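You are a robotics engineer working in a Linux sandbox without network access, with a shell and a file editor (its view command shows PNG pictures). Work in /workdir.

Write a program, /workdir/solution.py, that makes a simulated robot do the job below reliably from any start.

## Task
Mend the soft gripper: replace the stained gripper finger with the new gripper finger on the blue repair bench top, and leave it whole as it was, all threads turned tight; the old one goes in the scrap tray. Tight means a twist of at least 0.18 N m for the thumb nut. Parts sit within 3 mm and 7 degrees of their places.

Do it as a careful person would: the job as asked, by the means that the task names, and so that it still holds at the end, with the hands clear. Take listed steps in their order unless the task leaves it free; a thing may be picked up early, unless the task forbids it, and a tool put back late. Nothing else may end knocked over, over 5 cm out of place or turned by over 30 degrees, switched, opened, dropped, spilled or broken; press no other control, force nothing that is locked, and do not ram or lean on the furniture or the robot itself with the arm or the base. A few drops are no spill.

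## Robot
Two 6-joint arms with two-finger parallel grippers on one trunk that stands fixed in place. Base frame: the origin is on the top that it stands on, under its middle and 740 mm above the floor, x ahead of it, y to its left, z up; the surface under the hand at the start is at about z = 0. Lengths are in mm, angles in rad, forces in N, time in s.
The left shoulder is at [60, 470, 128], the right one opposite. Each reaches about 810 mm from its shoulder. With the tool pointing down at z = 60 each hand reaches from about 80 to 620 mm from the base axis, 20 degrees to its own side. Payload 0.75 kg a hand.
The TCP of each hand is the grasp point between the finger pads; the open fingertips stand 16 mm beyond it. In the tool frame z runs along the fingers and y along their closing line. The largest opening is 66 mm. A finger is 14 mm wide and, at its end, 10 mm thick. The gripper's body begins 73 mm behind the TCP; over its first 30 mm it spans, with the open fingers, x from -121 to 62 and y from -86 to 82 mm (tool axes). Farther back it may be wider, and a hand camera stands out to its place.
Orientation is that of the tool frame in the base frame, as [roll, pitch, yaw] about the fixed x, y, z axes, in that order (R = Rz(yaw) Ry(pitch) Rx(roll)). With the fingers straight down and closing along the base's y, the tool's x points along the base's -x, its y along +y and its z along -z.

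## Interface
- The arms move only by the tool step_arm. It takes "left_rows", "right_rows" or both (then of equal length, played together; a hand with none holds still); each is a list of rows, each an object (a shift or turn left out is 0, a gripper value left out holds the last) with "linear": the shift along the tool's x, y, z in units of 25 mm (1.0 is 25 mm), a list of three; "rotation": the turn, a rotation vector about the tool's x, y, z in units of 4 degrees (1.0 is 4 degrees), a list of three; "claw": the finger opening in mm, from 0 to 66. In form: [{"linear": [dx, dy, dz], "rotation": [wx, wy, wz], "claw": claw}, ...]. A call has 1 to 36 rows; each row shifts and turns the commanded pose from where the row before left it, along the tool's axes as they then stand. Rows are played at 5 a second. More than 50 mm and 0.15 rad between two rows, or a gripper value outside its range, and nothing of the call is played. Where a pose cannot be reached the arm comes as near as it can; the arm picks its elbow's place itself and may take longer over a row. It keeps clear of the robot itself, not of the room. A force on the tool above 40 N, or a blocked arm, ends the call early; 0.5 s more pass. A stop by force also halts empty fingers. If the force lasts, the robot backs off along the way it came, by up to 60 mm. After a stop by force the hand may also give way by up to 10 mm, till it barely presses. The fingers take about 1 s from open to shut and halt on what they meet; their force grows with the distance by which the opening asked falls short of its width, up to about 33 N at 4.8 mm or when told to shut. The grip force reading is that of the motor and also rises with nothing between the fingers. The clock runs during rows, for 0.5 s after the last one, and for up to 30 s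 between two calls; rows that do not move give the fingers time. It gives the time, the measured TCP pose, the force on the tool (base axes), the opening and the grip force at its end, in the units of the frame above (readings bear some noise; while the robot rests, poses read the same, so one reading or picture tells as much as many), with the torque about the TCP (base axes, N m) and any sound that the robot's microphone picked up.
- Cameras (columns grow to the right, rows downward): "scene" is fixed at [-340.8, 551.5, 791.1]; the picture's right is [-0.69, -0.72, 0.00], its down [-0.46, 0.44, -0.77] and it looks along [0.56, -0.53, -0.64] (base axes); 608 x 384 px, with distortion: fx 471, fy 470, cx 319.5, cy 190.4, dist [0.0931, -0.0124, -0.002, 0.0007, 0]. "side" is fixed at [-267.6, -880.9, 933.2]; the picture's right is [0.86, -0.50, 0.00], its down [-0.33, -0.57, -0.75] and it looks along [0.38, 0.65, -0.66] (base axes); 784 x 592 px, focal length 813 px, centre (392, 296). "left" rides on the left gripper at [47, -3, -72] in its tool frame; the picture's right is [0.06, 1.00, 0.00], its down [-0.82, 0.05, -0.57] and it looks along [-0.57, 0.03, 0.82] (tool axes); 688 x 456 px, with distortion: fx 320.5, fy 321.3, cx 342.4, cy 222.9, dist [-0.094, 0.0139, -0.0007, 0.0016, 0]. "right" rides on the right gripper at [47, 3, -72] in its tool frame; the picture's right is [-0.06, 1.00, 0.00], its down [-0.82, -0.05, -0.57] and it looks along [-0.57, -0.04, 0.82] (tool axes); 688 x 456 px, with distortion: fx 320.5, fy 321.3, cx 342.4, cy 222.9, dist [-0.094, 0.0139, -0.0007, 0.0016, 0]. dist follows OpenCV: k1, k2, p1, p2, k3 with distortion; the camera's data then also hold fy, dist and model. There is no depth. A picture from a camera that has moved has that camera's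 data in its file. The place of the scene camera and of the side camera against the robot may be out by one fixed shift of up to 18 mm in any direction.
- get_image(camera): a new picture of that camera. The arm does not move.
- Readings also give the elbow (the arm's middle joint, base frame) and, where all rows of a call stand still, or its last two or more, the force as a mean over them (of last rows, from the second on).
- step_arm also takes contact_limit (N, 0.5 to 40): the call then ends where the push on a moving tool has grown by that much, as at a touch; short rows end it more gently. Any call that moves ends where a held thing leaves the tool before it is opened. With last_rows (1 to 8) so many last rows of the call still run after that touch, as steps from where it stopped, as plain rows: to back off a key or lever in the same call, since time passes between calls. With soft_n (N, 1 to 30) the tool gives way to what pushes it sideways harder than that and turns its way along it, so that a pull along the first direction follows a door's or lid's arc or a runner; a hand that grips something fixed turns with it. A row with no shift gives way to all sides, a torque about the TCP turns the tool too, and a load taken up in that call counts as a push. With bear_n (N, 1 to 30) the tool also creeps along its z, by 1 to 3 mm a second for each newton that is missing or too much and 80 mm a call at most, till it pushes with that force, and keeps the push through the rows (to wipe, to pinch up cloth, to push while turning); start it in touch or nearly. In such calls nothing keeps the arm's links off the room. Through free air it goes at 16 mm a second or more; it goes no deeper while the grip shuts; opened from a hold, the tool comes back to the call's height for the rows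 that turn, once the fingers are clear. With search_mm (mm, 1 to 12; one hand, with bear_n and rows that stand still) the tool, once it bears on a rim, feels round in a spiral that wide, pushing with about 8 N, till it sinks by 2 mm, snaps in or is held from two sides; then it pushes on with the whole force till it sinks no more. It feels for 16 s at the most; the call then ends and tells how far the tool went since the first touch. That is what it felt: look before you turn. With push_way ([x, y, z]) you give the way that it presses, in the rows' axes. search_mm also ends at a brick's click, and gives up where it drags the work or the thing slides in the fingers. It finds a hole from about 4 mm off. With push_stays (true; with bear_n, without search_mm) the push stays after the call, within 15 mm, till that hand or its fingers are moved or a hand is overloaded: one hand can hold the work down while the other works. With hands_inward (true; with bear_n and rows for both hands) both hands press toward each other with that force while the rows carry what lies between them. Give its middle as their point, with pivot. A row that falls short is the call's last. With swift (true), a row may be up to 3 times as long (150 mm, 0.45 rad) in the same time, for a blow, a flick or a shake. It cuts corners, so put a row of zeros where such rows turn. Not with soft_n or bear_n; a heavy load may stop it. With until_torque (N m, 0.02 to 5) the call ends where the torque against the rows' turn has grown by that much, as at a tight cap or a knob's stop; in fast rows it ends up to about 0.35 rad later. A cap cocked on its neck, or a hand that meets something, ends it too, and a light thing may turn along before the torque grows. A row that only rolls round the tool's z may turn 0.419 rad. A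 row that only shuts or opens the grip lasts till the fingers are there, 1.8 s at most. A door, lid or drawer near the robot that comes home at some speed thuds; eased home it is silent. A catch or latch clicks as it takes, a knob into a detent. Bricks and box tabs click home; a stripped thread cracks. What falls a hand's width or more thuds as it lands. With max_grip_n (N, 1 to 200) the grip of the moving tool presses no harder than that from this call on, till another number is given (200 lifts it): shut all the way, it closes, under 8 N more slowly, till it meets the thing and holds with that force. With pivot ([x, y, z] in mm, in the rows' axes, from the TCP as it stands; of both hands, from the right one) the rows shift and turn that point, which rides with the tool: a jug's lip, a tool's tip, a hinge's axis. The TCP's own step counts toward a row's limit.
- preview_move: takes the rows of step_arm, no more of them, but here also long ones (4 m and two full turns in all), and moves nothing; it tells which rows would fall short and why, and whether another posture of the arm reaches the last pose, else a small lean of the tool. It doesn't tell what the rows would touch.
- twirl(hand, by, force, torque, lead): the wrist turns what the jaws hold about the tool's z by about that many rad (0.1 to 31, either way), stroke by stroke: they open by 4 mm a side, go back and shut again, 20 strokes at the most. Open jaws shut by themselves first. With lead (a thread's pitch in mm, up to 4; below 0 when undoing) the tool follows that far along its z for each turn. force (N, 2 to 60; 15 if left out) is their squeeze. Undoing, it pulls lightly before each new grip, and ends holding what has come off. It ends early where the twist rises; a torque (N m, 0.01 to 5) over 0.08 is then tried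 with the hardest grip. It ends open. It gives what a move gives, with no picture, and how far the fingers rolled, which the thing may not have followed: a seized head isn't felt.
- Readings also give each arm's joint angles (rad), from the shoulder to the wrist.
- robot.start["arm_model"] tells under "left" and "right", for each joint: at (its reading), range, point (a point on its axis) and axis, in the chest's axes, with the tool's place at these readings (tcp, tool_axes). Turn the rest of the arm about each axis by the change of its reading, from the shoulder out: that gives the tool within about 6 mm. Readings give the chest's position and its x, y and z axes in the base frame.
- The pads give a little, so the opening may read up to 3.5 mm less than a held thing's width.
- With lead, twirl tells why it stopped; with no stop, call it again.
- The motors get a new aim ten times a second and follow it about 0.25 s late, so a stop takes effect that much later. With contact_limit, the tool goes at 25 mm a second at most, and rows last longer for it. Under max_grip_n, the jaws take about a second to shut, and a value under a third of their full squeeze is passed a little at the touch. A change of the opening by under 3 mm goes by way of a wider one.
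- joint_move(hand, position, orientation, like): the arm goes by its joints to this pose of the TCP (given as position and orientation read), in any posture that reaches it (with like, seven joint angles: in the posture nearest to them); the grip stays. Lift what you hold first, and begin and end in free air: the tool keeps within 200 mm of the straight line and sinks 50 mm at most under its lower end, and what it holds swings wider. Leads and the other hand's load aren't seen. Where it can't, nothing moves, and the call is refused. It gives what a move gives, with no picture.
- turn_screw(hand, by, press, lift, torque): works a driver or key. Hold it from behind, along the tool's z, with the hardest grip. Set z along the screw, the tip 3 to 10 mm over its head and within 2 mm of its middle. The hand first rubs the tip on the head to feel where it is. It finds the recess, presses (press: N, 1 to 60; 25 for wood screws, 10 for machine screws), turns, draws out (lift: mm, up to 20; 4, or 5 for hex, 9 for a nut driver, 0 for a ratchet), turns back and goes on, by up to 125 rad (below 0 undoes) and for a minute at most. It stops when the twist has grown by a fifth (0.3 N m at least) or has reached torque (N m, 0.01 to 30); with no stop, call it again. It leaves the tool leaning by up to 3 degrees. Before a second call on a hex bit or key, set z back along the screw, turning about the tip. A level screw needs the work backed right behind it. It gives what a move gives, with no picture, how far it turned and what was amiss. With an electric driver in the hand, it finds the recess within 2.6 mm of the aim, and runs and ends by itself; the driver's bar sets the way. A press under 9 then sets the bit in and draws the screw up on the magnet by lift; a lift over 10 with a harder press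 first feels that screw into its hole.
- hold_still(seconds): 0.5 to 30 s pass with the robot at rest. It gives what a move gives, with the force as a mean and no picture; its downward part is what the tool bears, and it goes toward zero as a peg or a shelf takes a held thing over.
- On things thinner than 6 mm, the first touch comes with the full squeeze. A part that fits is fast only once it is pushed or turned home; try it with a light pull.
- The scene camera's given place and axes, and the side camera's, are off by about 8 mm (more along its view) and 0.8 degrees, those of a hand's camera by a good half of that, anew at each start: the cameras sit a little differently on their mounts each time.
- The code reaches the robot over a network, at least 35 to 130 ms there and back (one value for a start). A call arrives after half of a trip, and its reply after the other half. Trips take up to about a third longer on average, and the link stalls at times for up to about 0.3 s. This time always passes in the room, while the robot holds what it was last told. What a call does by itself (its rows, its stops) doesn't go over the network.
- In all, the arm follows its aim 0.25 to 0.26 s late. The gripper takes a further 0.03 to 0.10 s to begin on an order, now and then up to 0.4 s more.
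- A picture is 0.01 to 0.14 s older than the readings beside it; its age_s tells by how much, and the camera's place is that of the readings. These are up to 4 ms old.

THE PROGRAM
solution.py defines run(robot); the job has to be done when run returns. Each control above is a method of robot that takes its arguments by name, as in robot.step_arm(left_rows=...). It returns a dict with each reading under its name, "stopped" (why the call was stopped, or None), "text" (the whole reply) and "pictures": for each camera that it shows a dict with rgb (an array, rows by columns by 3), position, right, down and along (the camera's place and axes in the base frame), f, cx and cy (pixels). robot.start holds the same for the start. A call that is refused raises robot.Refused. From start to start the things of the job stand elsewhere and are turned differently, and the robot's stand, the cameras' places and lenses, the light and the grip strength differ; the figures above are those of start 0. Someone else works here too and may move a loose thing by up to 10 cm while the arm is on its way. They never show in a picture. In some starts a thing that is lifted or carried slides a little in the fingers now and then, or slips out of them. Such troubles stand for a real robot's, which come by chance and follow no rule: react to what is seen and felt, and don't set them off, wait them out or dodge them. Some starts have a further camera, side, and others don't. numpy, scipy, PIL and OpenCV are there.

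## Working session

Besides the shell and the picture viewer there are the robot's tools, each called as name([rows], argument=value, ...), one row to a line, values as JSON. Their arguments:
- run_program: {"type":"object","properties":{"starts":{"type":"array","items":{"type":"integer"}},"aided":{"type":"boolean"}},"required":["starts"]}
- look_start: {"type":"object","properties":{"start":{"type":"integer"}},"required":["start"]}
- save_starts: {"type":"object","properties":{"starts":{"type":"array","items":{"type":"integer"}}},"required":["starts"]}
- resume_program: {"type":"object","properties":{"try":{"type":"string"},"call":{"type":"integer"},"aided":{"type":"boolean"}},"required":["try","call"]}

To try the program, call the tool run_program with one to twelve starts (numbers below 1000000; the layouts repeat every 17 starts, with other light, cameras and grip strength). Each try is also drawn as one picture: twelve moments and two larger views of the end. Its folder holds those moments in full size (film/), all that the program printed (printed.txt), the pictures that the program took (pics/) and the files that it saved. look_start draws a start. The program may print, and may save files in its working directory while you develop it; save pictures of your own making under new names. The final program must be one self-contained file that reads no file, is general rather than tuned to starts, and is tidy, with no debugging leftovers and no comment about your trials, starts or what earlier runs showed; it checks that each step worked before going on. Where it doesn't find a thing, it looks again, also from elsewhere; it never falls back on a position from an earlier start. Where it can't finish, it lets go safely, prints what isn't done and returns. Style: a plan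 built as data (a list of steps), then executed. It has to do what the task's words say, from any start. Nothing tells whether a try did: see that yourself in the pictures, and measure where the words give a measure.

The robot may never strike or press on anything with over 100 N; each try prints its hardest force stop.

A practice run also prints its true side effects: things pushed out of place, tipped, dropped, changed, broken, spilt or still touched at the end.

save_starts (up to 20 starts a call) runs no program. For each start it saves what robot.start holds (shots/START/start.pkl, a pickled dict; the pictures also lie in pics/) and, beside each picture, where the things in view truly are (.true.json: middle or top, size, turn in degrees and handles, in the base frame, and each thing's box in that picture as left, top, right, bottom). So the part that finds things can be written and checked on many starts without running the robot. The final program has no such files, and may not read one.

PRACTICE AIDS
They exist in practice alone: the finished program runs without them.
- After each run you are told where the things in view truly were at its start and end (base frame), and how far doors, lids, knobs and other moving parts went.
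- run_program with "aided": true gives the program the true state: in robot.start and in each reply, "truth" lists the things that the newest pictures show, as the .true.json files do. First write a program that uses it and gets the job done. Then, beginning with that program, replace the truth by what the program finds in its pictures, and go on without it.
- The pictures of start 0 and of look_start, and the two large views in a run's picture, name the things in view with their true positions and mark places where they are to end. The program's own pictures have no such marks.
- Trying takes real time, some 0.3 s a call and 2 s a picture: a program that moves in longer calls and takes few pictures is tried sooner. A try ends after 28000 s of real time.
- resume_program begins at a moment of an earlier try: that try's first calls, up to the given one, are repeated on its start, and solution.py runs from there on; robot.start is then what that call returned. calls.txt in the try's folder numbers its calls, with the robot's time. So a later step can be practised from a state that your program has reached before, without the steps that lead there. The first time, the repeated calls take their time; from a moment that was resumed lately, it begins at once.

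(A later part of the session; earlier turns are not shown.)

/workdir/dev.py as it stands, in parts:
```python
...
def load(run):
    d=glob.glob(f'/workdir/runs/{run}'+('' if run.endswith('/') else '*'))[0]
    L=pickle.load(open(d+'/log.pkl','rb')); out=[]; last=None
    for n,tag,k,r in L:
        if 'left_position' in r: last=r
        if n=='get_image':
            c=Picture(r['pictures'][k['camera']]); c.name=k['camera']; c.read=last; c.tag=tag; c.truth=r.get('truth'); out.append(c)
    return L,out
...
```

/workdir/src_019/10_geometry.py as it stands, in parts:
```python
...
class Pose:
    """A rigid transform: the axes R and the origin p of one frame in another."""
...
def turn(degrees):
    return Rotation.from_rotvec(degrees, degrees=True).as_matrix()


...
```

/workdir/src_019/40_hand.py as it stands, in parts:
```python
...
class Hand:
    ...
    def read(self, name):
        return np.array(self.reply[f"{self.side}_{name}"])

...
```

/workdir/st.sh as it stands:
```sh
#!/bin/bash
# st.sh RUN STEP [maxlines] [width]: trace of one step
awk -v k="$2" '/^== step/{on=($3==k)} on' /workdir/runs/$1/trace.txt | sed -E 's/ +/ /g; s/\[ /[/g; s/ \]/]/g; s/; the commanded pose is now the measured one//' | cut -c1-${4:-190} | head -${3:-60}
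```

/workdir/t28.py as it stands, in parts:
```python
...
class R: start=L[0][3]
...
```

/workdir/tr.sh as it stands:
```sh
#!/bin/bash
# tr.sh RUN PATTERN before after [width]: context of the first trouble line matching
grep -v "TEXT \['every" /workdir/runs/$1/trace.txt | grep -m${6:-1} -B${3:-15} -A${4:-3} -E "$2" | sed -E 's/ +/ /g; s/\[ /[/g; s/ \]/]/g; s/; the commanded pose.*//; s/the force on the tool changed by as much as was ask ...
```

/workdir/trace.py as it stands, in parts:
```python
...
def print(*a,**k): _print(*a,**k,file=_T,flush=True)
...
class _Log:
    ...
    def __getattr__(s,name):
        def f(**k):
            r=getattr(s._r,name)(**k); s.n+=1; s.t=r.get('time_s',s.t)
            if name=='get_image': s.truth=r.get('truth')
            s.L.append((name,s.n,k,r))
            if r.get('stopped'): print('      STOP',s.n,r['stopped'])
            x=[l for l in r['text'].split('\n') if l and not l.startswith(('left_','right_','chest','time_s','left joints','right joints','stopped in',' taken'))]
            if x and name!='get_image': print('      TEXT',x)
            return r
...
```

```bash
cd /workdir && sed -i "s/'stopped in',' taken'/'stopped in',' taken','stops so far','every row is in'/" trace.py && sed -i "s/grep -v \"TEXT \\\\\['every\"/grep -vE \"TEXT .'(every|stops so)\"/" tr.sh && cat tr.sh | tail -1 | cut -c1-60; ./tr.sh 019_start27 "collar does not" 38 0 170 | cut -c1-175 | grep -v "^ 1[5-6][0-9] .*shift"; echo ....; ./tr.sh 019_start27 "right hand was stopped" 13 0 200
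```

```text
grep -vE "TEXT .'(every|stops so)" /workdir/runs/$1/trace.tx
 162 283s settle [174.7 -57.2 48.] F[0.8 1.2 -2.6] Tz0.00 w31.0/33 load@stud[1.3 0.1 30.6]
 163 284s jaws 54 [174.7 -58.5 47.7] F[0.5 -2.4 -1.1] Tz0.01 w53.8/0
 165 287s sight True 0.76/464 [2.8 -3. -7.7] [-6.2 -17.5 -3.9]
 165 287s locate new finger 0.80/108 [126.7 -54.7 40.4] -2.3 tilt 0.5 true [([138.0, -36.0, 39.0], -1.0, 2)]
== step 10 call 165 t=287 put the collar back
 169 295s locate collar 0.92/66 0.93/66 0.61/67 0.68/65 0.57/67 0.45/67 0.38/67 [317.5 -181.6 6.5] 120.0 tilt 0.4 true [([336.0, -171.0, 7.0], -29.0, 0)]
 170 295s grasp [317.5 -181.6 19.5] yaw -2 lean 0 open 48
 171 298s jaws 48 [261.4 -179.6 218.7] F[-2.4 -3.1 -2.1] Tz-0.02 w47.8/0
 172 299s shift r [317.5 -181.6 130.] gap [1.1 -1.6 -0.7] [-0.2 0.2 0.1] F[0. 0.2 1.8] Tz-0.01 w47.8/0
 173 301s shift r [317.5 -181.6 74.5] gap [0.4 0.9 -1.8] [0.2 -0.1 0.2] F[0.6 0.3 2.6] Tz0.01 w47.8/0
 174 301s locate collar 0.85/64 0.86/65 0.55/66 0.58/64 0.32/66 0.36/66 0.39/66 [319.4 -184.4 7.6] 50.0 tilt 1.6 true [([336.0, -171.0, 7.0], -29.0, 0)]
 175 301s grasp [319.4 -184.4 20.6] yaw -2 lean 0 open 48
 176 304s shift r [319.4 -184.4 52.6] gap [0.5 -0.2 -0.4] [0.2 -0.1 0.1] F[-0.2 0.2 1.7] Tz0.02 w47.8/0
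 177 305s shift r [319.4 -184.4 37.6] gap [-0.6 -0.3 0.4] [-0.2 0.1 0.] F[0. 0.3 2.] Tz0.03 w47.8/0
 178 307s lower r [319.4 -184.4 20.6] gap [-0.3 -0.3 0.8] [0.1 -0.1 -0.] F[-1.5 -1.4 0.8] Tz0.00 w47.8/0
 179 309s jaws 0 [319.8 -184.3 19.8] F[-0.1 -0.2 4.] Tz-0.02 w26.9/33
 180 310s shift r [319.8 -184.3 39.2] gap [-0.7 0.8 3.] [0.3 -0.4 -0.1] F[-0.1 0.1 -3.2] Tz0.00 w26.9/32
 181 310s locate collar 0.82/53 [321.6 -185.3 23.1] 0.1 tilt 0.4 hold [-1. -0.2 0.] [0.9 -0.4] true [([337.0, -170.0, 24.0], -29.0, 2)]
 182 312s shift r [320.5 -185.1 112.] gap [-0.9 -1.6 0.5] [-0.1 -0.1 -0.2] F[1. -0.7 -3.2] Tz0.01 w26.2/33
 183 315s shift r [168.8 -57.2 112.] gap [-1.2 2.3 -6.] [-0.6 1.1 -0.] F[-1.6 -4.4 -1.4] Tz0.01 w26.2/33 load@stud[1.7 -2. 98.1]
 184 315s sight True 0.72/348 [1.4 -4.1 4.] [-15.5 -8.2 -1.6]
 184 315s locate collar 0.84/53 [171.4 -59.5 104.9] -0.1 tilt 1.8 hold [-1. -0.1 0.5] [1.5 -0.2] true [([183.0, -40.0, 105.0], -45.0, 1)]
 185 317s shift r [168.8 -57.3 98.5] gap [0.4 -1.5 -0.5] [-0.3 0.4 0.1] F[0. 0.3 1.1] Tz0.01 w26.2/33 load@stud[-0.3 1.6 78.5]
 186 318s shift r [168.8 -57.3 98.5] gap [0.8 0.7 -0.7] [0.2 -0.1 0.1] F[-0.3 -2.3 -0.5] Tz-0.05 w26.2/33 load@stud[-0.9 -0.8 78.7]
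 187 319s shift r [168.8 -57.3 98.5] gap [-0.5 0.1 0.3] [0.1 -0. -0.4] F[-0.3 -0.2 0.2] Tz0.01 w26.2/33 load@stud[0.5 -0.1 77.7]
 STOP 188 stopped in row 6 (right hand): contact
 189 322s settle [170.4 -55. 93.] F[-0.8 -4.8 -0.3] Tz0.01 w26.2/33 load@stud[1.6 2.6 72.5]
 189 322s lower r [168.8 -57.3 68.5] gap [-1.6 -2.3 -24.5] [-0.5 0.2 -0.] F[-0.8 -4.8 -0.3] Tz0.01 w26.2/33 load@stud[1.6 2.6 72.5]
 STOP 190 stopped in row 5 (right hand): contact
 191 324s settle [170.6 -54. 93.4] F[-1.1 -3.9 -0.2] Tz-0.03 w26.2/33 load@stud[1.7 3.6 72.9]
 191 324s lower r [168.8 -57.3 68.5] gap [-1.8 -3.3 -24.9] [-0.5 0.2 -0.1] F[-1.1 -3.9 -0.2] Tz-0.03 w26.2/33 load@stud[1.7 3.6 72.9]
 TEXT ['the right tool went since the first touch: [5.3, -5.9, -0.2]', 'stops so far: 1, the hardest at 40 N']
 193 335s settle [176.4 -57.8 92.6] F[-1.1 -2.7 -0.5] Tz-0.05 w26.2/34 load@stud[7.7 0.3 72.1]
 193 335s bear 6 3 {'search_mm': 3} [176.4 -57.8 92.6] F[-1.1 -2.7 -0.5] Tz-0.05 w26.2/34 load@stud[7.7 0.3 72.1]
 the collar does not go home
....
 230 408s shift r [255. -192.6 130.] gap [1.3 2.8 2.6] [0.4 -0.3 0.6] F[-1.7 -2.1 -0.7] Tz-0.03 w46.2/0
 231 409s shift r [255. -192.6 70.1] gap [-3.9 -1.9 -5.3] [-0.4 0.3 -0.5] F[0.3 -0.7 2.4] Tz0.03 w46.2/0
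 232 409s locate thumb nut 0.79/66 0.84/65 0.37/97 0.50/65 0.54/74 0.48/98 0.53/94 0.40/66 0.55/97 [254.2 -190.8 6.6] 130.0 tilt 1.2 true [([270.0, -171.0, 8.0], 43.0, 0)]
 233 409s grasp [254.2 -190.8 18.6] yaw -147 lean 0 open 46
 234 412s shift r [254.2 -190.8 50.6] gap [1.6 0.4 0.9] [-0.1 0.2 -0.2] F[1.5 0. 1.3] Tz0.05 w46.2/0
 235 414s shift r [254.2 -190.8 35.6] gap [-0.9 -0.8 0.8] [0.3 -0. 0.2] F[0.1 1. 2.3] Tz0.03 w46.2/0
 236 416s lower r [254.2 -190.8 18.6] gap [1.5 1.7 1.] [0.1 -0.4 -0.3] F[0.6 0.9 3.7] Tz0.00 w46.2/0
 237 417s jaws 0 [252.8 -192.6 17.1] F[-0.5 0.8 6.4] Tz0.02 w25.0/33
 238 418s shift r [252.8 -192.6 38.6] gap [0.2 0.6 3.9] [0.3 -0.1 0.3] F[0.2 1. -3.7] Tz-0.02 w25.0/33
 239 418s locate thumb nut 0.85/50 [253.9 -192.2 25.] -0.1 tilt 0.2 hold [1.6 -0.2 -2.3] [-0.4 -0.1] true [([270.0, -171.0, 26.0], 42.0, 1)]
 STOP 240 stopped in row 7 (right hand): the held thing left the tool
 241 422s settle [253.9 -192.2 111.6] F[1.1 1.8 -0.8] Tz0.00 w0.2/20
 241 422s shift r [252.6 -193.2 109.7] gap [-1.3 -1. -1.9] [0.1 -0.1 0.] F[1.1 1.8 -0.8] Tz0.00 w0.2/20
 the right hand was stopped on its way
```

```bash
cd /workdir && grep -n "hardest" runs/019_start27/trace.txt | head -1 | cut -c1-100; cat > ins.sh <<'EOF'
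#!/bin/bash
# ins.sh RUN STEP: compact insertion history for all starts of a run
for d in /workdir/runs/$1_*; do echo -n "${d##*start}: "; awk -v k="$2" '/^== step/{on=($3==k)} on' $d/trace.txt | sed -E 's/ +/ /g; s/\[ /[/g; s/ \]/]/g' | awk '/load@stud/&&/ (shift|lower|bear) /{s=$0; sub(/.*load@stud/,"",s); if($3=="shift"){p=s}else{ if(p)printf "^%s ",p; p=""; printf "%s%s ",substr($3,1,1),s}} /^ [a-z]/{printf "!! "} END{print ""}'; done
EOF
chmod +x ins.sh; for k in 9 10 11; do ./ins.sh 019 $k; echo; done
```

```text
150:      TEXT ['stops so far: 1, the hardest at 40 N']
18: ^[-0.4 0.3 74.8] l[0.1 -0.3 73.9] b[0.9 0.5 29.9] l[0.9 0.2 30.2] 
20: ^[-0.1 -0.2 77.2] l[0.3 0.5 59.2] l[0.4 0.3 30.7] 
21: ^[-1. 0.1 76.1] l[-0.9 -2.1 71.4] l[-1.1 -3.7 71.3] b[1.4 0. 29.9] l[0.5 -0.3 29.6] 
22: ^[0. 0. 78.7] l[-0.1 -0.7 76.5] l[-1. -2.1 78.2] b[-1.8 -0. 34.9] l[-1.2 -0.5 34.3] l[-0.7 -0.7 33.5] l[-0. -0.7 32.] b[-0.3 0. 32.1] l[-0.5 -0.8 31.9] l[-0.5 -0.8 31.7] l[-0.4 -0.8 31.7] b[-0.4 0. 32.] l[-0.7 -0.2 31.9] l[-0.6 -0.7 31.7] l[-0.4 -0.8 31.6] 
23: !! !! ^[-0.7 0.4 73.6] l[0.7 0.9 60.2] l[0.7 0.7 60.1] b[0.5 0.4 31.3] l[1. 0.4 34.] l[0.4 0. 30.9] 
24: ^[-0.3 -0.3 78.8] l[0.9 -0. 32.5] l[0.5 -0.2 29.7] 
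25: ^[0.3 0.6 75.] l[0.7 -0.3 39.4] l[1.2 -0.4 29.9] 
26: ^[0.3 -0.3 79.4] l[2. -0. 30.5] 
27: !! ^[0.8 -0.3 79.] l[1.4 -0.5 37.4] l[1.3 0. 30.4] 
28: ^[0.4 0.3 78.] l[-0.4 0.6 58.9] l[-0.6 0.2 29.8] 
29: ^[-0.2 -0.1 76.] l[1.4 0.5 34.2] l[1. 0.2 30.4] 
30: ^[0.1 -0.4 78.7] l[0.3 0.1 70.1] l[0. 1.2 30.4] 

18: ^[-0.9 0. 76.] l[0.5 0.6 54.7] l[0.4 0.2 49.9] 
20: !! ^[-0.3 0.8 80.] l[0.6 0.1 49.8] 
21: ^[0.3 0.5 76.7] l[1.1 1.7 72.5] l[1.7 3.1 72.5] b[0.2 1.3 58.9] l[0.1 1.2 58.9] b[-0.2 1.1 49.1] l[-0.7 1. 48.9] 
22: ^[0.5 0.3 77.8] l[-1.7 0.5 74.] l[-1.8 2.7 73.1] b[1. 1.1 52.] l[1.4 1.5 50.8] 
23: ^[-0.5 -0.7 76.5] l[0.1 0.6 49.7] 
24: ^[-0.6 0.6 77.9] l[-0.8 -0.4 74.6] l[-0.3 -1. 59.9] l[-0.4 -1.8 61.2] b[-0.1 -1.2 49.7] l[0. -0.6 50.3] 
25: ^[-0.3 -0.8 75.7] l[1.2 0. 59.8] l[1.5 0.1 50.2] 
26: ^[0.8 0.1 81.4] l[-0.2 -0.3 71.9] l[-0.3 -0.8 72.5] b[-0.2 -1.1 49.9] l[-0.1 -0.5 49.5] 
27: ^[0.5 -0.1 77.7] l[1.6 2.6 72.5] l[1.7 3.6 72.9] b[7.7 0.3 72.1] !! ^[0.2 0. 79.2] l[1.2 2.7 71.9] l[1.1 3.2 71.9] b[2.6 9.1 72.1] !! ^[-0.7 -0.8 76.2] l[-0.3 1.8 71.9] l[-0.4 1.9 73.1] b[1.6 -0.2 49.8] l[0.9 0.1 50.7] 
28: ^[0.1 -0.3 78.4] l[-0. -0.1 50.] 
29: ^[-0.1 0.1 79.1] l[0.7 0.7 50.4] 
30: ^[-0.1 -0.6 77.] l[0.5 1.4 73.] l[1.6 2.5 72.1] b[4.1 6.6 71.7] !! ^[-0.2 0.7 78.5] l[0.5 -0.8 51.9] l[0.7 -0.2 49.7] 

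18: ^[0.2 -0.8 78.6] l[-1.1 -0.6 68.7] b[-0.8 -0.8 67.3] b[-0.8 -0.9 67.3] 
20: !! !! !! ^[-0.1 -0.1 77.6] l[-0.2 -0.7 70.6] b[-0.1 0. 68.] b[-0.1 0. 68.] 
21: ^[-0.2 -0.9 76.3] l[-0.4 -0.5 69.] b[-0.6 -1. 67.7] b[-0.6 -1. 67.7] 
22: ^[0.2 -0. 76.6] l[-0.1 0.2 69.3] b[0.2 0.4 68.3] b[0.2 0.4 68.3] 
23: ^[0.1 0.8 77.4] l[0.5 1.7 71.3] b[3.9 3.4 71.6] b[3.4 1. 78.] ^[-0.5 0.1 77.5] l[0.1 -0.3 70.6] b[0.5 -0. 69.1] b[0.5 0.6 67.3] b[0.5 0.6 67.3] 
24: ^[0.1 0.7 78.6] l[-0.1 -1. 69.4] b[0.1 -1.3 67.9] b[0.2 -1.3 67.9] 
25: ^[-0.3 0.1 78.] l[0.4 1.8 70.3] b[3.3 2.5 70.5] b[3. 2.4 77.9] ^[0.2 -0.6 78.6] l[0.5 0.2 70.3] b[-0.3 -0.5 67.9] b[0.2 -1.6 66.6] b[0.2 -1.6 66.6] 
26: ^[-0. -0.1 78.] l[0.3 -0.4 69.2] b[0.4 -0.4 68.1] b[0.4 -0.4 68.1] 
27: !! !! !! !! !! !! !! ^[-0. 0.3 79.5] l[0.2 -0.7 69.5] b[0.3 -0.5 68.5] b[0.3 -0.5 68.5] 
28: ^[-0.4 0.4 79.3] l[0.1 0.1 69.1] b[0.1 -0. 68.1] b[0.1 -0. 68.1] 
29: ^[0.7 -0.3 78.5] l[0.9 1. 70.8] b[3.8 0.7 70.9] b[4.1 -0.7 76.5] !! ^[0.4 0.3 78.6] l[-0.6 -0.7 69.4] b[-1. -0.5 67.9] b[-0.9 -0.5 67.9] 
30: ^[0.2 0.3 78.3] l[-1. 0.5 70.9] b[-1.2 0.2 70.9] b[-2.4 -1.2 80.7] ^[0.2 -0.8 78.6] l[1.1 0.8 71.2] b[4.6 5.6 70.5] b[11.3 -2.1 66.1] b[11.8 -2.8 75.] !! ^[0. 0.2 77.4] l[-1.1 1.1 72.] l[-1. 1.3 72.] l[-0.6 1.9 71.2] b[-0.3 4.9 71.6] b[-1.5 3.9 80.4] ^[0.5 0.2 81.2] l[0.8 -0.5 69.5] b[1.1 -0.3 69.6] b[1.3 0.2 67.2] b[1.3 0.2 67.2] 
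```

```bash
cd /workdir && ./tr.sh 019_start27 "STOP.*(40|force on the tool rose|above|exceed)" 22 12 210 | head -50; sed -n 128,152p runs/019_start27/trace.txt | sed -E 's/ +/ /g' | cut -c1-200 | tail -0
```

```text
 113 206s settle [150.7 -293.8 23.9] F[0.7 0. 5.6] Tz0.04 w30.9/33
 114 207s jaws 54 [151. -293.4 23.8] F[1. 1.3 0.7] Tz0.03 w54.1/0
 115 210s shift r [151. -293.4 130.] gap [-0.3 -1.5 1.9] [-0. 0.2 0.2] F[0.1 0.1 -2.] Tz0.05 w54.1/0
 116 212s shift r [43.8 -292.9 220.] gap [-1.2 -0.8 0.7] [-0.3 0.6 0.1] F[1.5 -1. -2.7] Tz0.00 w54.1/0
 117 212s locate scrap tray 0.95/124 0.95/130 [106.8 -304.7 12.1] -0.7 tilt 1.6 true [([120.0, -280.0, 15.0], 0.0, 0)]
 118 212s locate stained finger 0.95/238 0.95/238 0.95/238 0.60/238 0.69/238 0.45/200 0.63/202 0.53/201 0.41/202 [107.3 -304.7 9.5] 1.0 tilt 0.4 true [([120.0, -279.0, 14.0], 2.0, 0)]
== step 9 call 118 t=212 fit the new finger
 119 217s shift r [250. -290. 220.] gap [1.6 0.4 0.5] [0.4 -0.7 0.1] F[-2.9 -1.5 -0.6] Tz0.01 w54.1/0
 120 219s shift l [50. 230. 220.] gap [-0.1 -3.2 4.9] [-0.4 0.4 0.] F[0. 2.9 -1.4] Tz-0.04 w65.8/0
 121 219s sight True 0.82/184 [2.3 -4.5 -6.8] [1.1 -14.5 0.3]
 121 219s locate new finger 0.86/193 0.59/199 0.77/196 0.52/195 0.57/202 0.56/214 0.57/200 0.46/209 [83. 138.7 14.5] 30.2 tilt 2.0 true [([95.0, 153.0, 10.0], 32.0, 0)]
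 122 219s grasp [124.8 161.5 23.8] yaw 30 lean 2 open 52
 123 224s jaws 52 [55.6 234.7 218.1] F[0.5 2.4 -2.2] Tz-0.01 w52.2/0
 124 226s shift l [125.8 159.8 130.] gap [-0.2 -2.2 -1.6] [-0.7 -0.1 0.3] F[-0.3 3.9 -0.6] Tz-0.03 w52.2/0
 125 228s shift l [125.8 159.8 78.8] gap [-1.3 3.1 0.4] [0.2 -0. -0.1] F[0.8 -0.8 1.6] Tz-0.02 w52.2/0
 126 228s locate new finger 0.86/115 0.37/109 0.36/152 0.27/173 0.39/148 0.32/161 0.33/151 0.27/160 0.39/109 [91. 133.5 11.5] 32.7 tilt 3.0 true [([95.0, 153.0, 10.0], 32.0, 0)]
 127 228s grasp [131.2 158.5 19.3] yaw 33 lean 3 open 52
 128 232s shift l [129.8 159.4 51.2] gap [-0.4 1.1 -2.3] [0.3 0. -0.1] F[0.5 -1. 1.3] Tz0.00 w52.2/0
 129 234s shift l [130.5 158.9 36.2] gap [-0.1 0.3 -1.1] [0. 0. -0.2] F[-0.2 -1. 2.2] Tz-0.06 w52.2/0
 STOP 130 stopped in row 6 (left hand): contact
 131 236s settle [130.5 158.3 19.4] F[0.8 1.3 11.3] Tz-0.01 w51.8/0
 131 236s lower l [131.2 158.5 19.3] gap [0.7 0.2 -0.2] [0. -0. 0.1] F[0.8 1.3 11.3] Tz-0.01 w51.8/0
 STOP 132 stopped in row 1 (left hand): the force on the tool passed its limit at 40 N (the readings are from after the stop)
 133 238s settle [128.6 162.1 18.7] F[0.7 1.9 11.5] Tz-0.02 w37.5/0
 133 238s jaws 0 [128.6 162.1 18.7] F[0.7 1.9 11.5] Tz-0.02 w37.5/0
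 the jaws missed the new finger
 134 240s shift l [128.6 162.1 130.] gap [2.3 -3.1 7.8] [-1.7 -0.7 0.1] F[-0.3 -1. -2.4] Tz-0.02 w37.6/0
 135 242s jaws 66.0 [126.5 165. 122.7] F[0.5 -0.9 -1.4] Tz0.01 w65.7/0
 136 244s shift l [70. 133.5 220.] gap [-1.6 2.4 -2.9] [1. 0.3 0.] F[0.3 4. -2.] Tz0.02 w65.7/0
 137 244s locate new finger 0.96/193 0.96/193 0.96/193 0.50/193 0.67/227 0.53/232 0.59/191 0.71/195 0.73/194 [86.8 142.4 11.9] 34.2 tilt 2.3 true [([92.0, 158.0, 10.0], 35.0, 0)]
 138 244s grasp [126.4 168.6 21.] yaw 34 lean 2 open 52
 139 248s jaws 52 [71.3 130.6 223.7] F[0.6 2.2 -1.1] Tz0.04 w51.8/0
 140 250s shift l [125. 170.3 130.] gap [0.3 -0.1 -3.2] [0.5 -0.1 0.4] F[0.9 -4. 0.9] Tz-0.01 w51.8/0
 141 252s shift l [125. 170.3 76.] gap [-1.2 -0.5 -5.3] [0.9 0.2 0.4] F[0.6 -0.2 2.2] Tz-0.02 w51.8/0
 142 252s locate new finger 0.84/98 0.41/126 0.24/163 0.32/155 0.27/155 0.52/158 0.47/135 0.29/160 0.47/136 [87.8 139.1 11.6] 35.9 tilt 1.9 true [([92.0, 158.0, 10.0], 35.0, 0)]
```

```bash
cd /workdir && ./tr.sh 019_start20 "jaws missed" 6 0 220; echo ...; ./tr.sh 019_start20 "has slipped" 9 0 220;  echo ...; ./tr.sh 019_start20 "was stopped" 12 3 220
```

```text
 156 280s locate collar 0.84/64 0.86/64 0.67/61 0.34/66 0.55/64 0.34/66 0.36/66 [338.5 -180.2 7.] 120.0 tilt 0.8 true [([339.0, -167.0, 7.0], -15.0, 0)]
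 157 280s grasp [338.5 -180.2 20.] yaw 0 lean 0 open 48
 158 283s shift r [338.5 -180.2 52.] gap [-0.5 0.5 0.2] [-0.1 0.3 0.1] F[0.4 -0.6 1.1] Tz-0.02 w47.9/0
 159 284s shift r [338.5 -180.2 37.] gap [0.9 0.2 0.4] [0.1 -0.2 -0.2] F[1.5 0.3 2.2] Tz-0.01 w47.9/0
 160 286s lower r [338.5 -180.2 20.] gap [0.4 -0.5 -1.3] [0. -0.2 -0.2] F[-0.6 0.2 1.2] Tz-0.05 w47.9/0
 161 288s jaws 0 [337.2 -180.3 18.9] F[-1. -0.6 1.3] Tz-0.02 w0.0/26
 the jaws missed the collar
...
 192 337s shift r [276.9 -181.4 130.] gap [0.1 1.1 0.3] [0.2 0.1 0.2] F[-0.5 -0.6 0.9] Tz-0.01 w46.5/0
 193 339s shift r [276.9 -181.4 69.7] gap [-0.1 0.3 -0.6] [0. 0.1 -0.2] F[-0.3 0.7 1.7] Tz0.00 w46.5/0
 194 339s locate thumb nut 0.75/65 0.77/65 0.42/96 0.61/64 0.43/94 0.44/93 0.43/66 0.50/73 0.43/95 [274.1 -180.1 5.6] -120.0 tilt 1.3 true [([274.0, -167.0, 8.0], 38.0, 0)]
 195 339s grasp [274.1 -180.1 17.6] yaw -148 lean 0 open 46
 196 342s shift r [274.1 -180.1 49.6] gap [-1.3 0.1 -0.9] [-0.3 0.1 -0.1] F[1.3 0.6 1.6] Tz0.04 w46.5/0
 197 344s shift r [274.1 -180.1 34.6] gap [-0.9 0.6 -0.9] [0.1 -0.1 -0.1] F[0.9 1.1 2.] Tz-0.03 w46.5/0
 198 345s lower r [274.1 -180.1 17.6] gap [1.9 0.4 0.6] [-0.1 -0.1 0.5] F[-0.3 -0.4 1.5] Tz-0.02 w46.5/0
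 199 347s jaws 0 [271.7 -180.4 16.5] F[0.8 0.5 6.6] Tz-0.03 w24.6/33
 200 349s shift r [271.7 -180.4 38.9] gap [-0.7 -0.4 3.3] [0.1 0. -0.2] F[-0.1 0. -2.1] Tz0.00 w8.2/0
 the thumb nut has slipped out
...
 194 339s locate thumb nut 0.75/65 0.77/65 0.42/96 0.61/64 0.43/94 0.44/93 0.43/66 0.50/73 0.43/95 [274.1 -180.1 5.6] -120.0 tilt 1.3 true [([274.0, -167.0, 8.0], 38.0, 0)]
 195 339s grasp [274.1 -180.1 17.6] yaw -148 lean 0 open 46
 196 342s shift r [274.1 -180.1 49.6] gap [-1.3 0.1 -0.9] [-0.3 0.1 -0.1] F[1.3 0.6 1.6] Tz0.04 w46.5/0
 197 344s shift r [274.1 -180.1 34.6] gap [-0.9 0.6 -0.9] [0.1 -0.1 -0.1] F[0.9 1.1 2.] Tz-0.03 w46.5/0
 198 345s lower r [274.1 -180.1 17.6] gap [1.9 0.4 0.6] [-0.1 -0.1 0.5] F[-0.3 -0.4 1.5] Tz-0.02 w46.5/0
 199 347s jaws 0 [271.7 -180.4 16.5] F[0.8 0.5 6.6] Tz-0.03 w24.6/33
 200 349s shift r [271.7 -180.4 38.9] gap [-0.7 -0.4 3.3] [0.1 0. -0.2] F[-0.1 0. -2.1] Tz0.00 w8.2/0
 the thumb nut has slipped out
 the thumb nut is no longer in the jaws
 STOP 202 stopped in row 2 (right hand): the held thing left the tool
 203 350s settle [272.3 -180.8 39.] F[-1.5 -1.2 -1.2] Tz-0.04 w0.1/23
 203 350s shift r [272.4 -180. 130.] gap [0.1 0.8 91.] [0.2 -0. 0.2] F[-1.5 -1.2 -1.2] Tz-0.04 w0.1/23
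 the right hand was stopped on its way
 204 353s shift r [272.3 -180.8 130.] gap [-1.5 -1.3 -0.1] [0.6 0.1 0.2] F[-1.5 0.5 -1.8] Tz-0.01 w0.1/23
 205 354s jaws 66.0 [274.2 -178.8 131.6] F[1.6 1.3 -2.] Tz0.01 w66.1/0
 207 364s shift r [212.1 -180.2 220.] gap [0.8 -4.8 -1.7] [-0.4 0.2 -0.4] F[1. 0.6 -1.4] Tz0.04 w66.1/0
```

```bash
cd /workdir && ./st.sh 019_start23 9 300 180 | grep -v "TEXT \['every" | awk '/unreachable/{n++; if(n%14==1)print; next} /TEXT/{m++; if(m%30==1)print; next} {print}' | grep -vE " (shift|jaws|settle) " | head -34; python3 - <<'EOF'
import pickle,numpy as np
S=pickle.load(open('/workdir/shots/0/start.pkl','rb'))
m=S['arm_model']['left']
for k in m: print(k,np.round(m[k],2).tolist())
EOF
```

```text
== step 9 call 113 t=202 fit the new finger
 116 210s sight True 0.89/127 [-1.1 5.6 -0.7] [-11.2 4.1 0.7]
 116 210s locate new finger 0.83/181 0.83/181 0.57/184 0.83/190 0.59/175 0.42/175 0.53/185 0.53/185 [65.5 315.4 5.8] 167.7 tilt 22.7 true [([61.0, 305.0, 10.0], 169.0, 0)]
 TEXT ["left hand would fall short: row 12, 13 (row 12: the arm would meet the robot's body; short by 40.0 mm and 0.0 rad; no clear posture reaches the last pose from here; it does
 117 210s unreachable [19.4 326.5 7.7] 168 0
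 131 210s unreachable [54.2 317.4 15.] 168 0
 the left arm does not reach there
 145 222s locate new finger 0.70/70 [59.4 312.2 2.6] 166.9 tilt 24.9 true [([61.0, 305.0, 10.0], 169.0, 0)]
 150 222s unreachable [13.4 323.9 11.3] 167 0
 TEXT ['right hand would fall short: row 1, 2, 3, 4, 5, 6, 7, 8, 9, 10, 11 (row 1: the arm is stretched; short by 7.0 mm and 0.07 rad; no clear posture reaches the last pose from h
 164 222s unreachable [48.1 314.4 12.] -13 0
 the right arm does not reach there
 173 231s locate new finger 0.67/216 0.94/215 0.94/215 0.55/215 0.71/216 0.48/216 0.45/216 0.45/215 0.56/215 0.79/62 0.83/65 0.77/34 0.78/81 0.78/59 0.43/119 0.94/18 [66.3 298.1 8.
 182 231s unreachable [19.8 308.8 24.] -11 1
 TEXT ["left hand would fall short: row 4 (row 4: the arm would meet the robot's body; short by 13.0 mm and 0.0 rad; no clear posture reaches the last pose from here; it does with 
 194 231s grasp [74. 293.8 24.] yaw 169 lean 1 open 52
 199 247s locate new finger 0.87/171 0.87/171 0.87/172 0.57/192 0.37/190 0.45/200 0.41/186 0.36/194 0.32/198 [62.8 311. 12.1] 166.4 tilt 0.7 true [([61.0, 305.0, 10.0], 169.0, 0)]
 202 247s unreachable [16.9 323.3 21.6] -14 1
 216 247s unreachable [51.5 313.4 27.6] -14 1
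 220 247s grasp [70.3 306.2 27.6] yaw 166 lean 1 open 52
 223 255s lower l [70.3 306.2 27.6] gap [-0.7 0.4 0.7] [0.2 -0.2 0.2] F[-0.1 0. 2.4] Tz0.05 w52.3/0
 226 258s locate new finger 0.89/128 [62.9 313.3 29.7] 167.4 tilt 1.7 hold [-56.6 -4.2 3.5] [1.9 0.3] true [([61.0, 308.0, 28.0], 171.0, 0)]
 231 263s locate new finger 0.89/129 [140.8 170.7 31.] -162.5 tilt 0.6 hold [-56.5 -4.1 3.5] [2. 0.4] true [([144.0, 164.0, 30.0], 201.0, 2)]
 232 266s lower l [149.8 167.5 23.6] gap [-2.2 2.8 -2.9] [0.2 0.5 0.2] F[1.2 -0.3 7.4] Tz0.00 w24.6/33
 238 279s locate new finger 0.90/182 0.90/182 0.76/182 0.75/216 0.74/215 0.61/215 0.52/215 0.44/216 0.52/215 [145.5 166.3 7.3] -159.3 tilt 2.2 true [([146.0, 160.0, 10.0], 201.0, 0
 239 279s grasp [100.6 150.8 16.7] yaw -159 lean 2 open 52
 243 292s locate new finger 0.78/123 0.37/151 0.25/158 0.26/131 0.31/126 0.32/161 0.16/179 0.21/158 0.23/161 [142.7 163.1 8.3] -161.6 tilt 1.3 true [([146.0, 160.0, 10.0], 201.0, 0
 244 292s grasp [97.5 148.9 17.4] yaw -162 lean 1 open 52
 248 300s lower l [97.5 148.9 17.4] gap [-1. -2.1 0.6] [-0.6 0.2 0.1] F[-0.1 -0.9 2.7] Tz0.01 w52.0/0
 251 302s locate new finger 0.72/89 [142.8 165. 27.9] -162.9 tilt 3.6 hold [-0.3 -0. -3.6] [0.6 1.6] true [([145.0, 162.0, 29.0], 200.0, 0)]
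 256 317s sight True 0.81/150 [-2.9 4.7 -0.3] [-9.3 2.4 2.]
 256 317s locate new finger 0.75/87 [138.2 -36.2 107.2] 0.0 tilt 0.4 hold [-0.6 -0.1 -3.4] [0. 0.5] true [([141.0, -40.0, 106.0], 0.0, 2)]
 STOP 259 stopped in row 10 (left hand): the force on the tool changed by as much as was asked; the commanded pose now lies on the row's line, as far along as the tool got
 260 323s lower l [182.2 -34.2 44.6] gap [-0.6 -1.1 -32.2] [0.7 0.5 0.1] F[0.5 -1.3 -1.5] Tz-0.02 w30.8/33 load@stud[0.7 0.9 60.2]
at [1.1, 0.67, 0.0, 0.51, 0.0, 1.97, 1.1]
range [[-3.05, 3.05], [-1.82, 1.22], [0.0, 0.0], [0.03, 3.11], [-3.05, 3.05], [-1.83, 2.2], [-3.05, 3.05]]
point [[60.0, 470.0, -48.0], [60.0, 470.0, 0.0], [60.0, 470.0, 0.0], [165.0, 261.5, 197.7], [248.3, 96.0, 272.9], [290.0, 13.2, 310.5], [289.1, 14.8, 205.8]]
axis [[0.0, 0.0, -1.0], [0.89, 0.45, 0.0], [0.0, 0.0, 0.0], [0.89, 0.45, 0.0], [-0.42, 0.83, -0.38], [0.89, 0.45, -0.0], [0.01, -0.02, 1.0]]Traceback (most recent call last):
  File "<stdin>", line 4, in <module>
    return _wrapfunc(a, 'round', decimals=decimals, out=out)
    return _wrapit(obj, method, *args, **kwds)
    result = getattr(arr, method)(*args, **kwds)
numpy._core._exceptions._UFuncOutputCastingError: Cannot cast ufunc 'multiply' output from dtype('float64') to dtype('bool') with casting rule 'same_kind'
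```

```bash
cd /workdir && cat > t30.py <<'EOF'
exec(open('dev.py').read())
L,P=load('019_start27/')
def rd(c): return Pose(Rotation.from_euler('xyz',c.read[c.name+'_orientation']).as_matrix(),c.read[c.name+'_position'])
D={c.tag:c for c in P}
E=turn([1.4,-4.1,4.0])
for t in (261,265,268):
    dz=rd(D[t]).R[:,2]-rd(D[258]).R[:,2]
    print(t,dz,(E-np.eye(3))@dz*200)
EOF
python3 t30.py; grep -n "sight" runs/019_start27/trace.txt | sed -E 's/ +/ /g' | tail -8 | cut -c1-100; python3 t28.py 019_start23 new 116 145 173
```

```text
261 [-0.39  0.59  0.32] [-12.48  -7.45  -3.27]
265 [-0.41  0.59  0.33] [-12.64  -7.77  -3.54]
268 [-0.63  0.29  0.35] [ -8.41 -10.68  -8.  ]
280: 198 338s sight True 0.71/320 [ 1.4 -4.1 4.1] [-15.6 -8.3 -2. ]
308: 211 368s sight True 0.71/346 [ 1.4 -4.1 4. ] [-15.3 -8.6 -2.1]
337: 224 392s sight True 0.72/461 [ 1.5 -4.4 3.8] [-15.9 -9. -2.3]
342: 226 394s sight True 0.78/471 [ 0.7 -4.7 3.1] [-16.5 -12.9 -2. ]
516: 320 545s sight True 0.64/359 0.62/361 0.62/361 [ 1.4 -4. 4. ] [-15.8 -8.3 -1.8]
542: 333 577s sight True 0.64/444 0.63/444 0.63/444 [ 2. -3.9 4.3] [-15.1 -9.4 -0.7]
622: 372 669s sight True 0.65/514 [ 1.1 -4.3 4. ] [-15.5 -8.6 -0.4]
681: 406 711s sight True 0.67/468 [ 2.8 -2.5 -8.6] [ -2.7 -16.2 -2.3]
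base [179.05   3.68   0.  ] []
116 True 2.1s 0.71/186 0.47/178 0.74/177 0.51/182 0.59/199 0.61/184 0.54/194 0.52/217
   in base [-88.96 305.88  13.4 ] tilt 11.381283912208051 yaw 174.48182375735783
   true [('gripper finger', [139.0, 37.0, 40.0], 180), ('gripper finger', [61.0, 305.0, 10.0], 0), ('stained gripper finger', [121.0, -279.0, 14.0], 0)]
145 False 0.0s 
   true [('gripper finger', [139.0, 37.0, 40.0], 180), ('gripper finger', [61.0, 305.0, 10.0], 0), ('stained gripper finger', [121.0, -279.0, 14.0], 0)]
173 True 3.4s 0.32/68 0.47/66 0.36/37 0.93/215 0.55/215 0.93/215 0.42/215 0.52/216 0.62/215 0.48/216 0.72/216
   in base [-81.36 295.44  14.29] tilt 5.268047160352788 yaw 169.2674074963921
   true [('gripper finger', [139.0, 37.0, 40.0], 180), ('gripper finger', [61.0, 305.0, 10.0], 0), ('stained gripper finger', [121.0, -279.0, 14.0], 0)]
```

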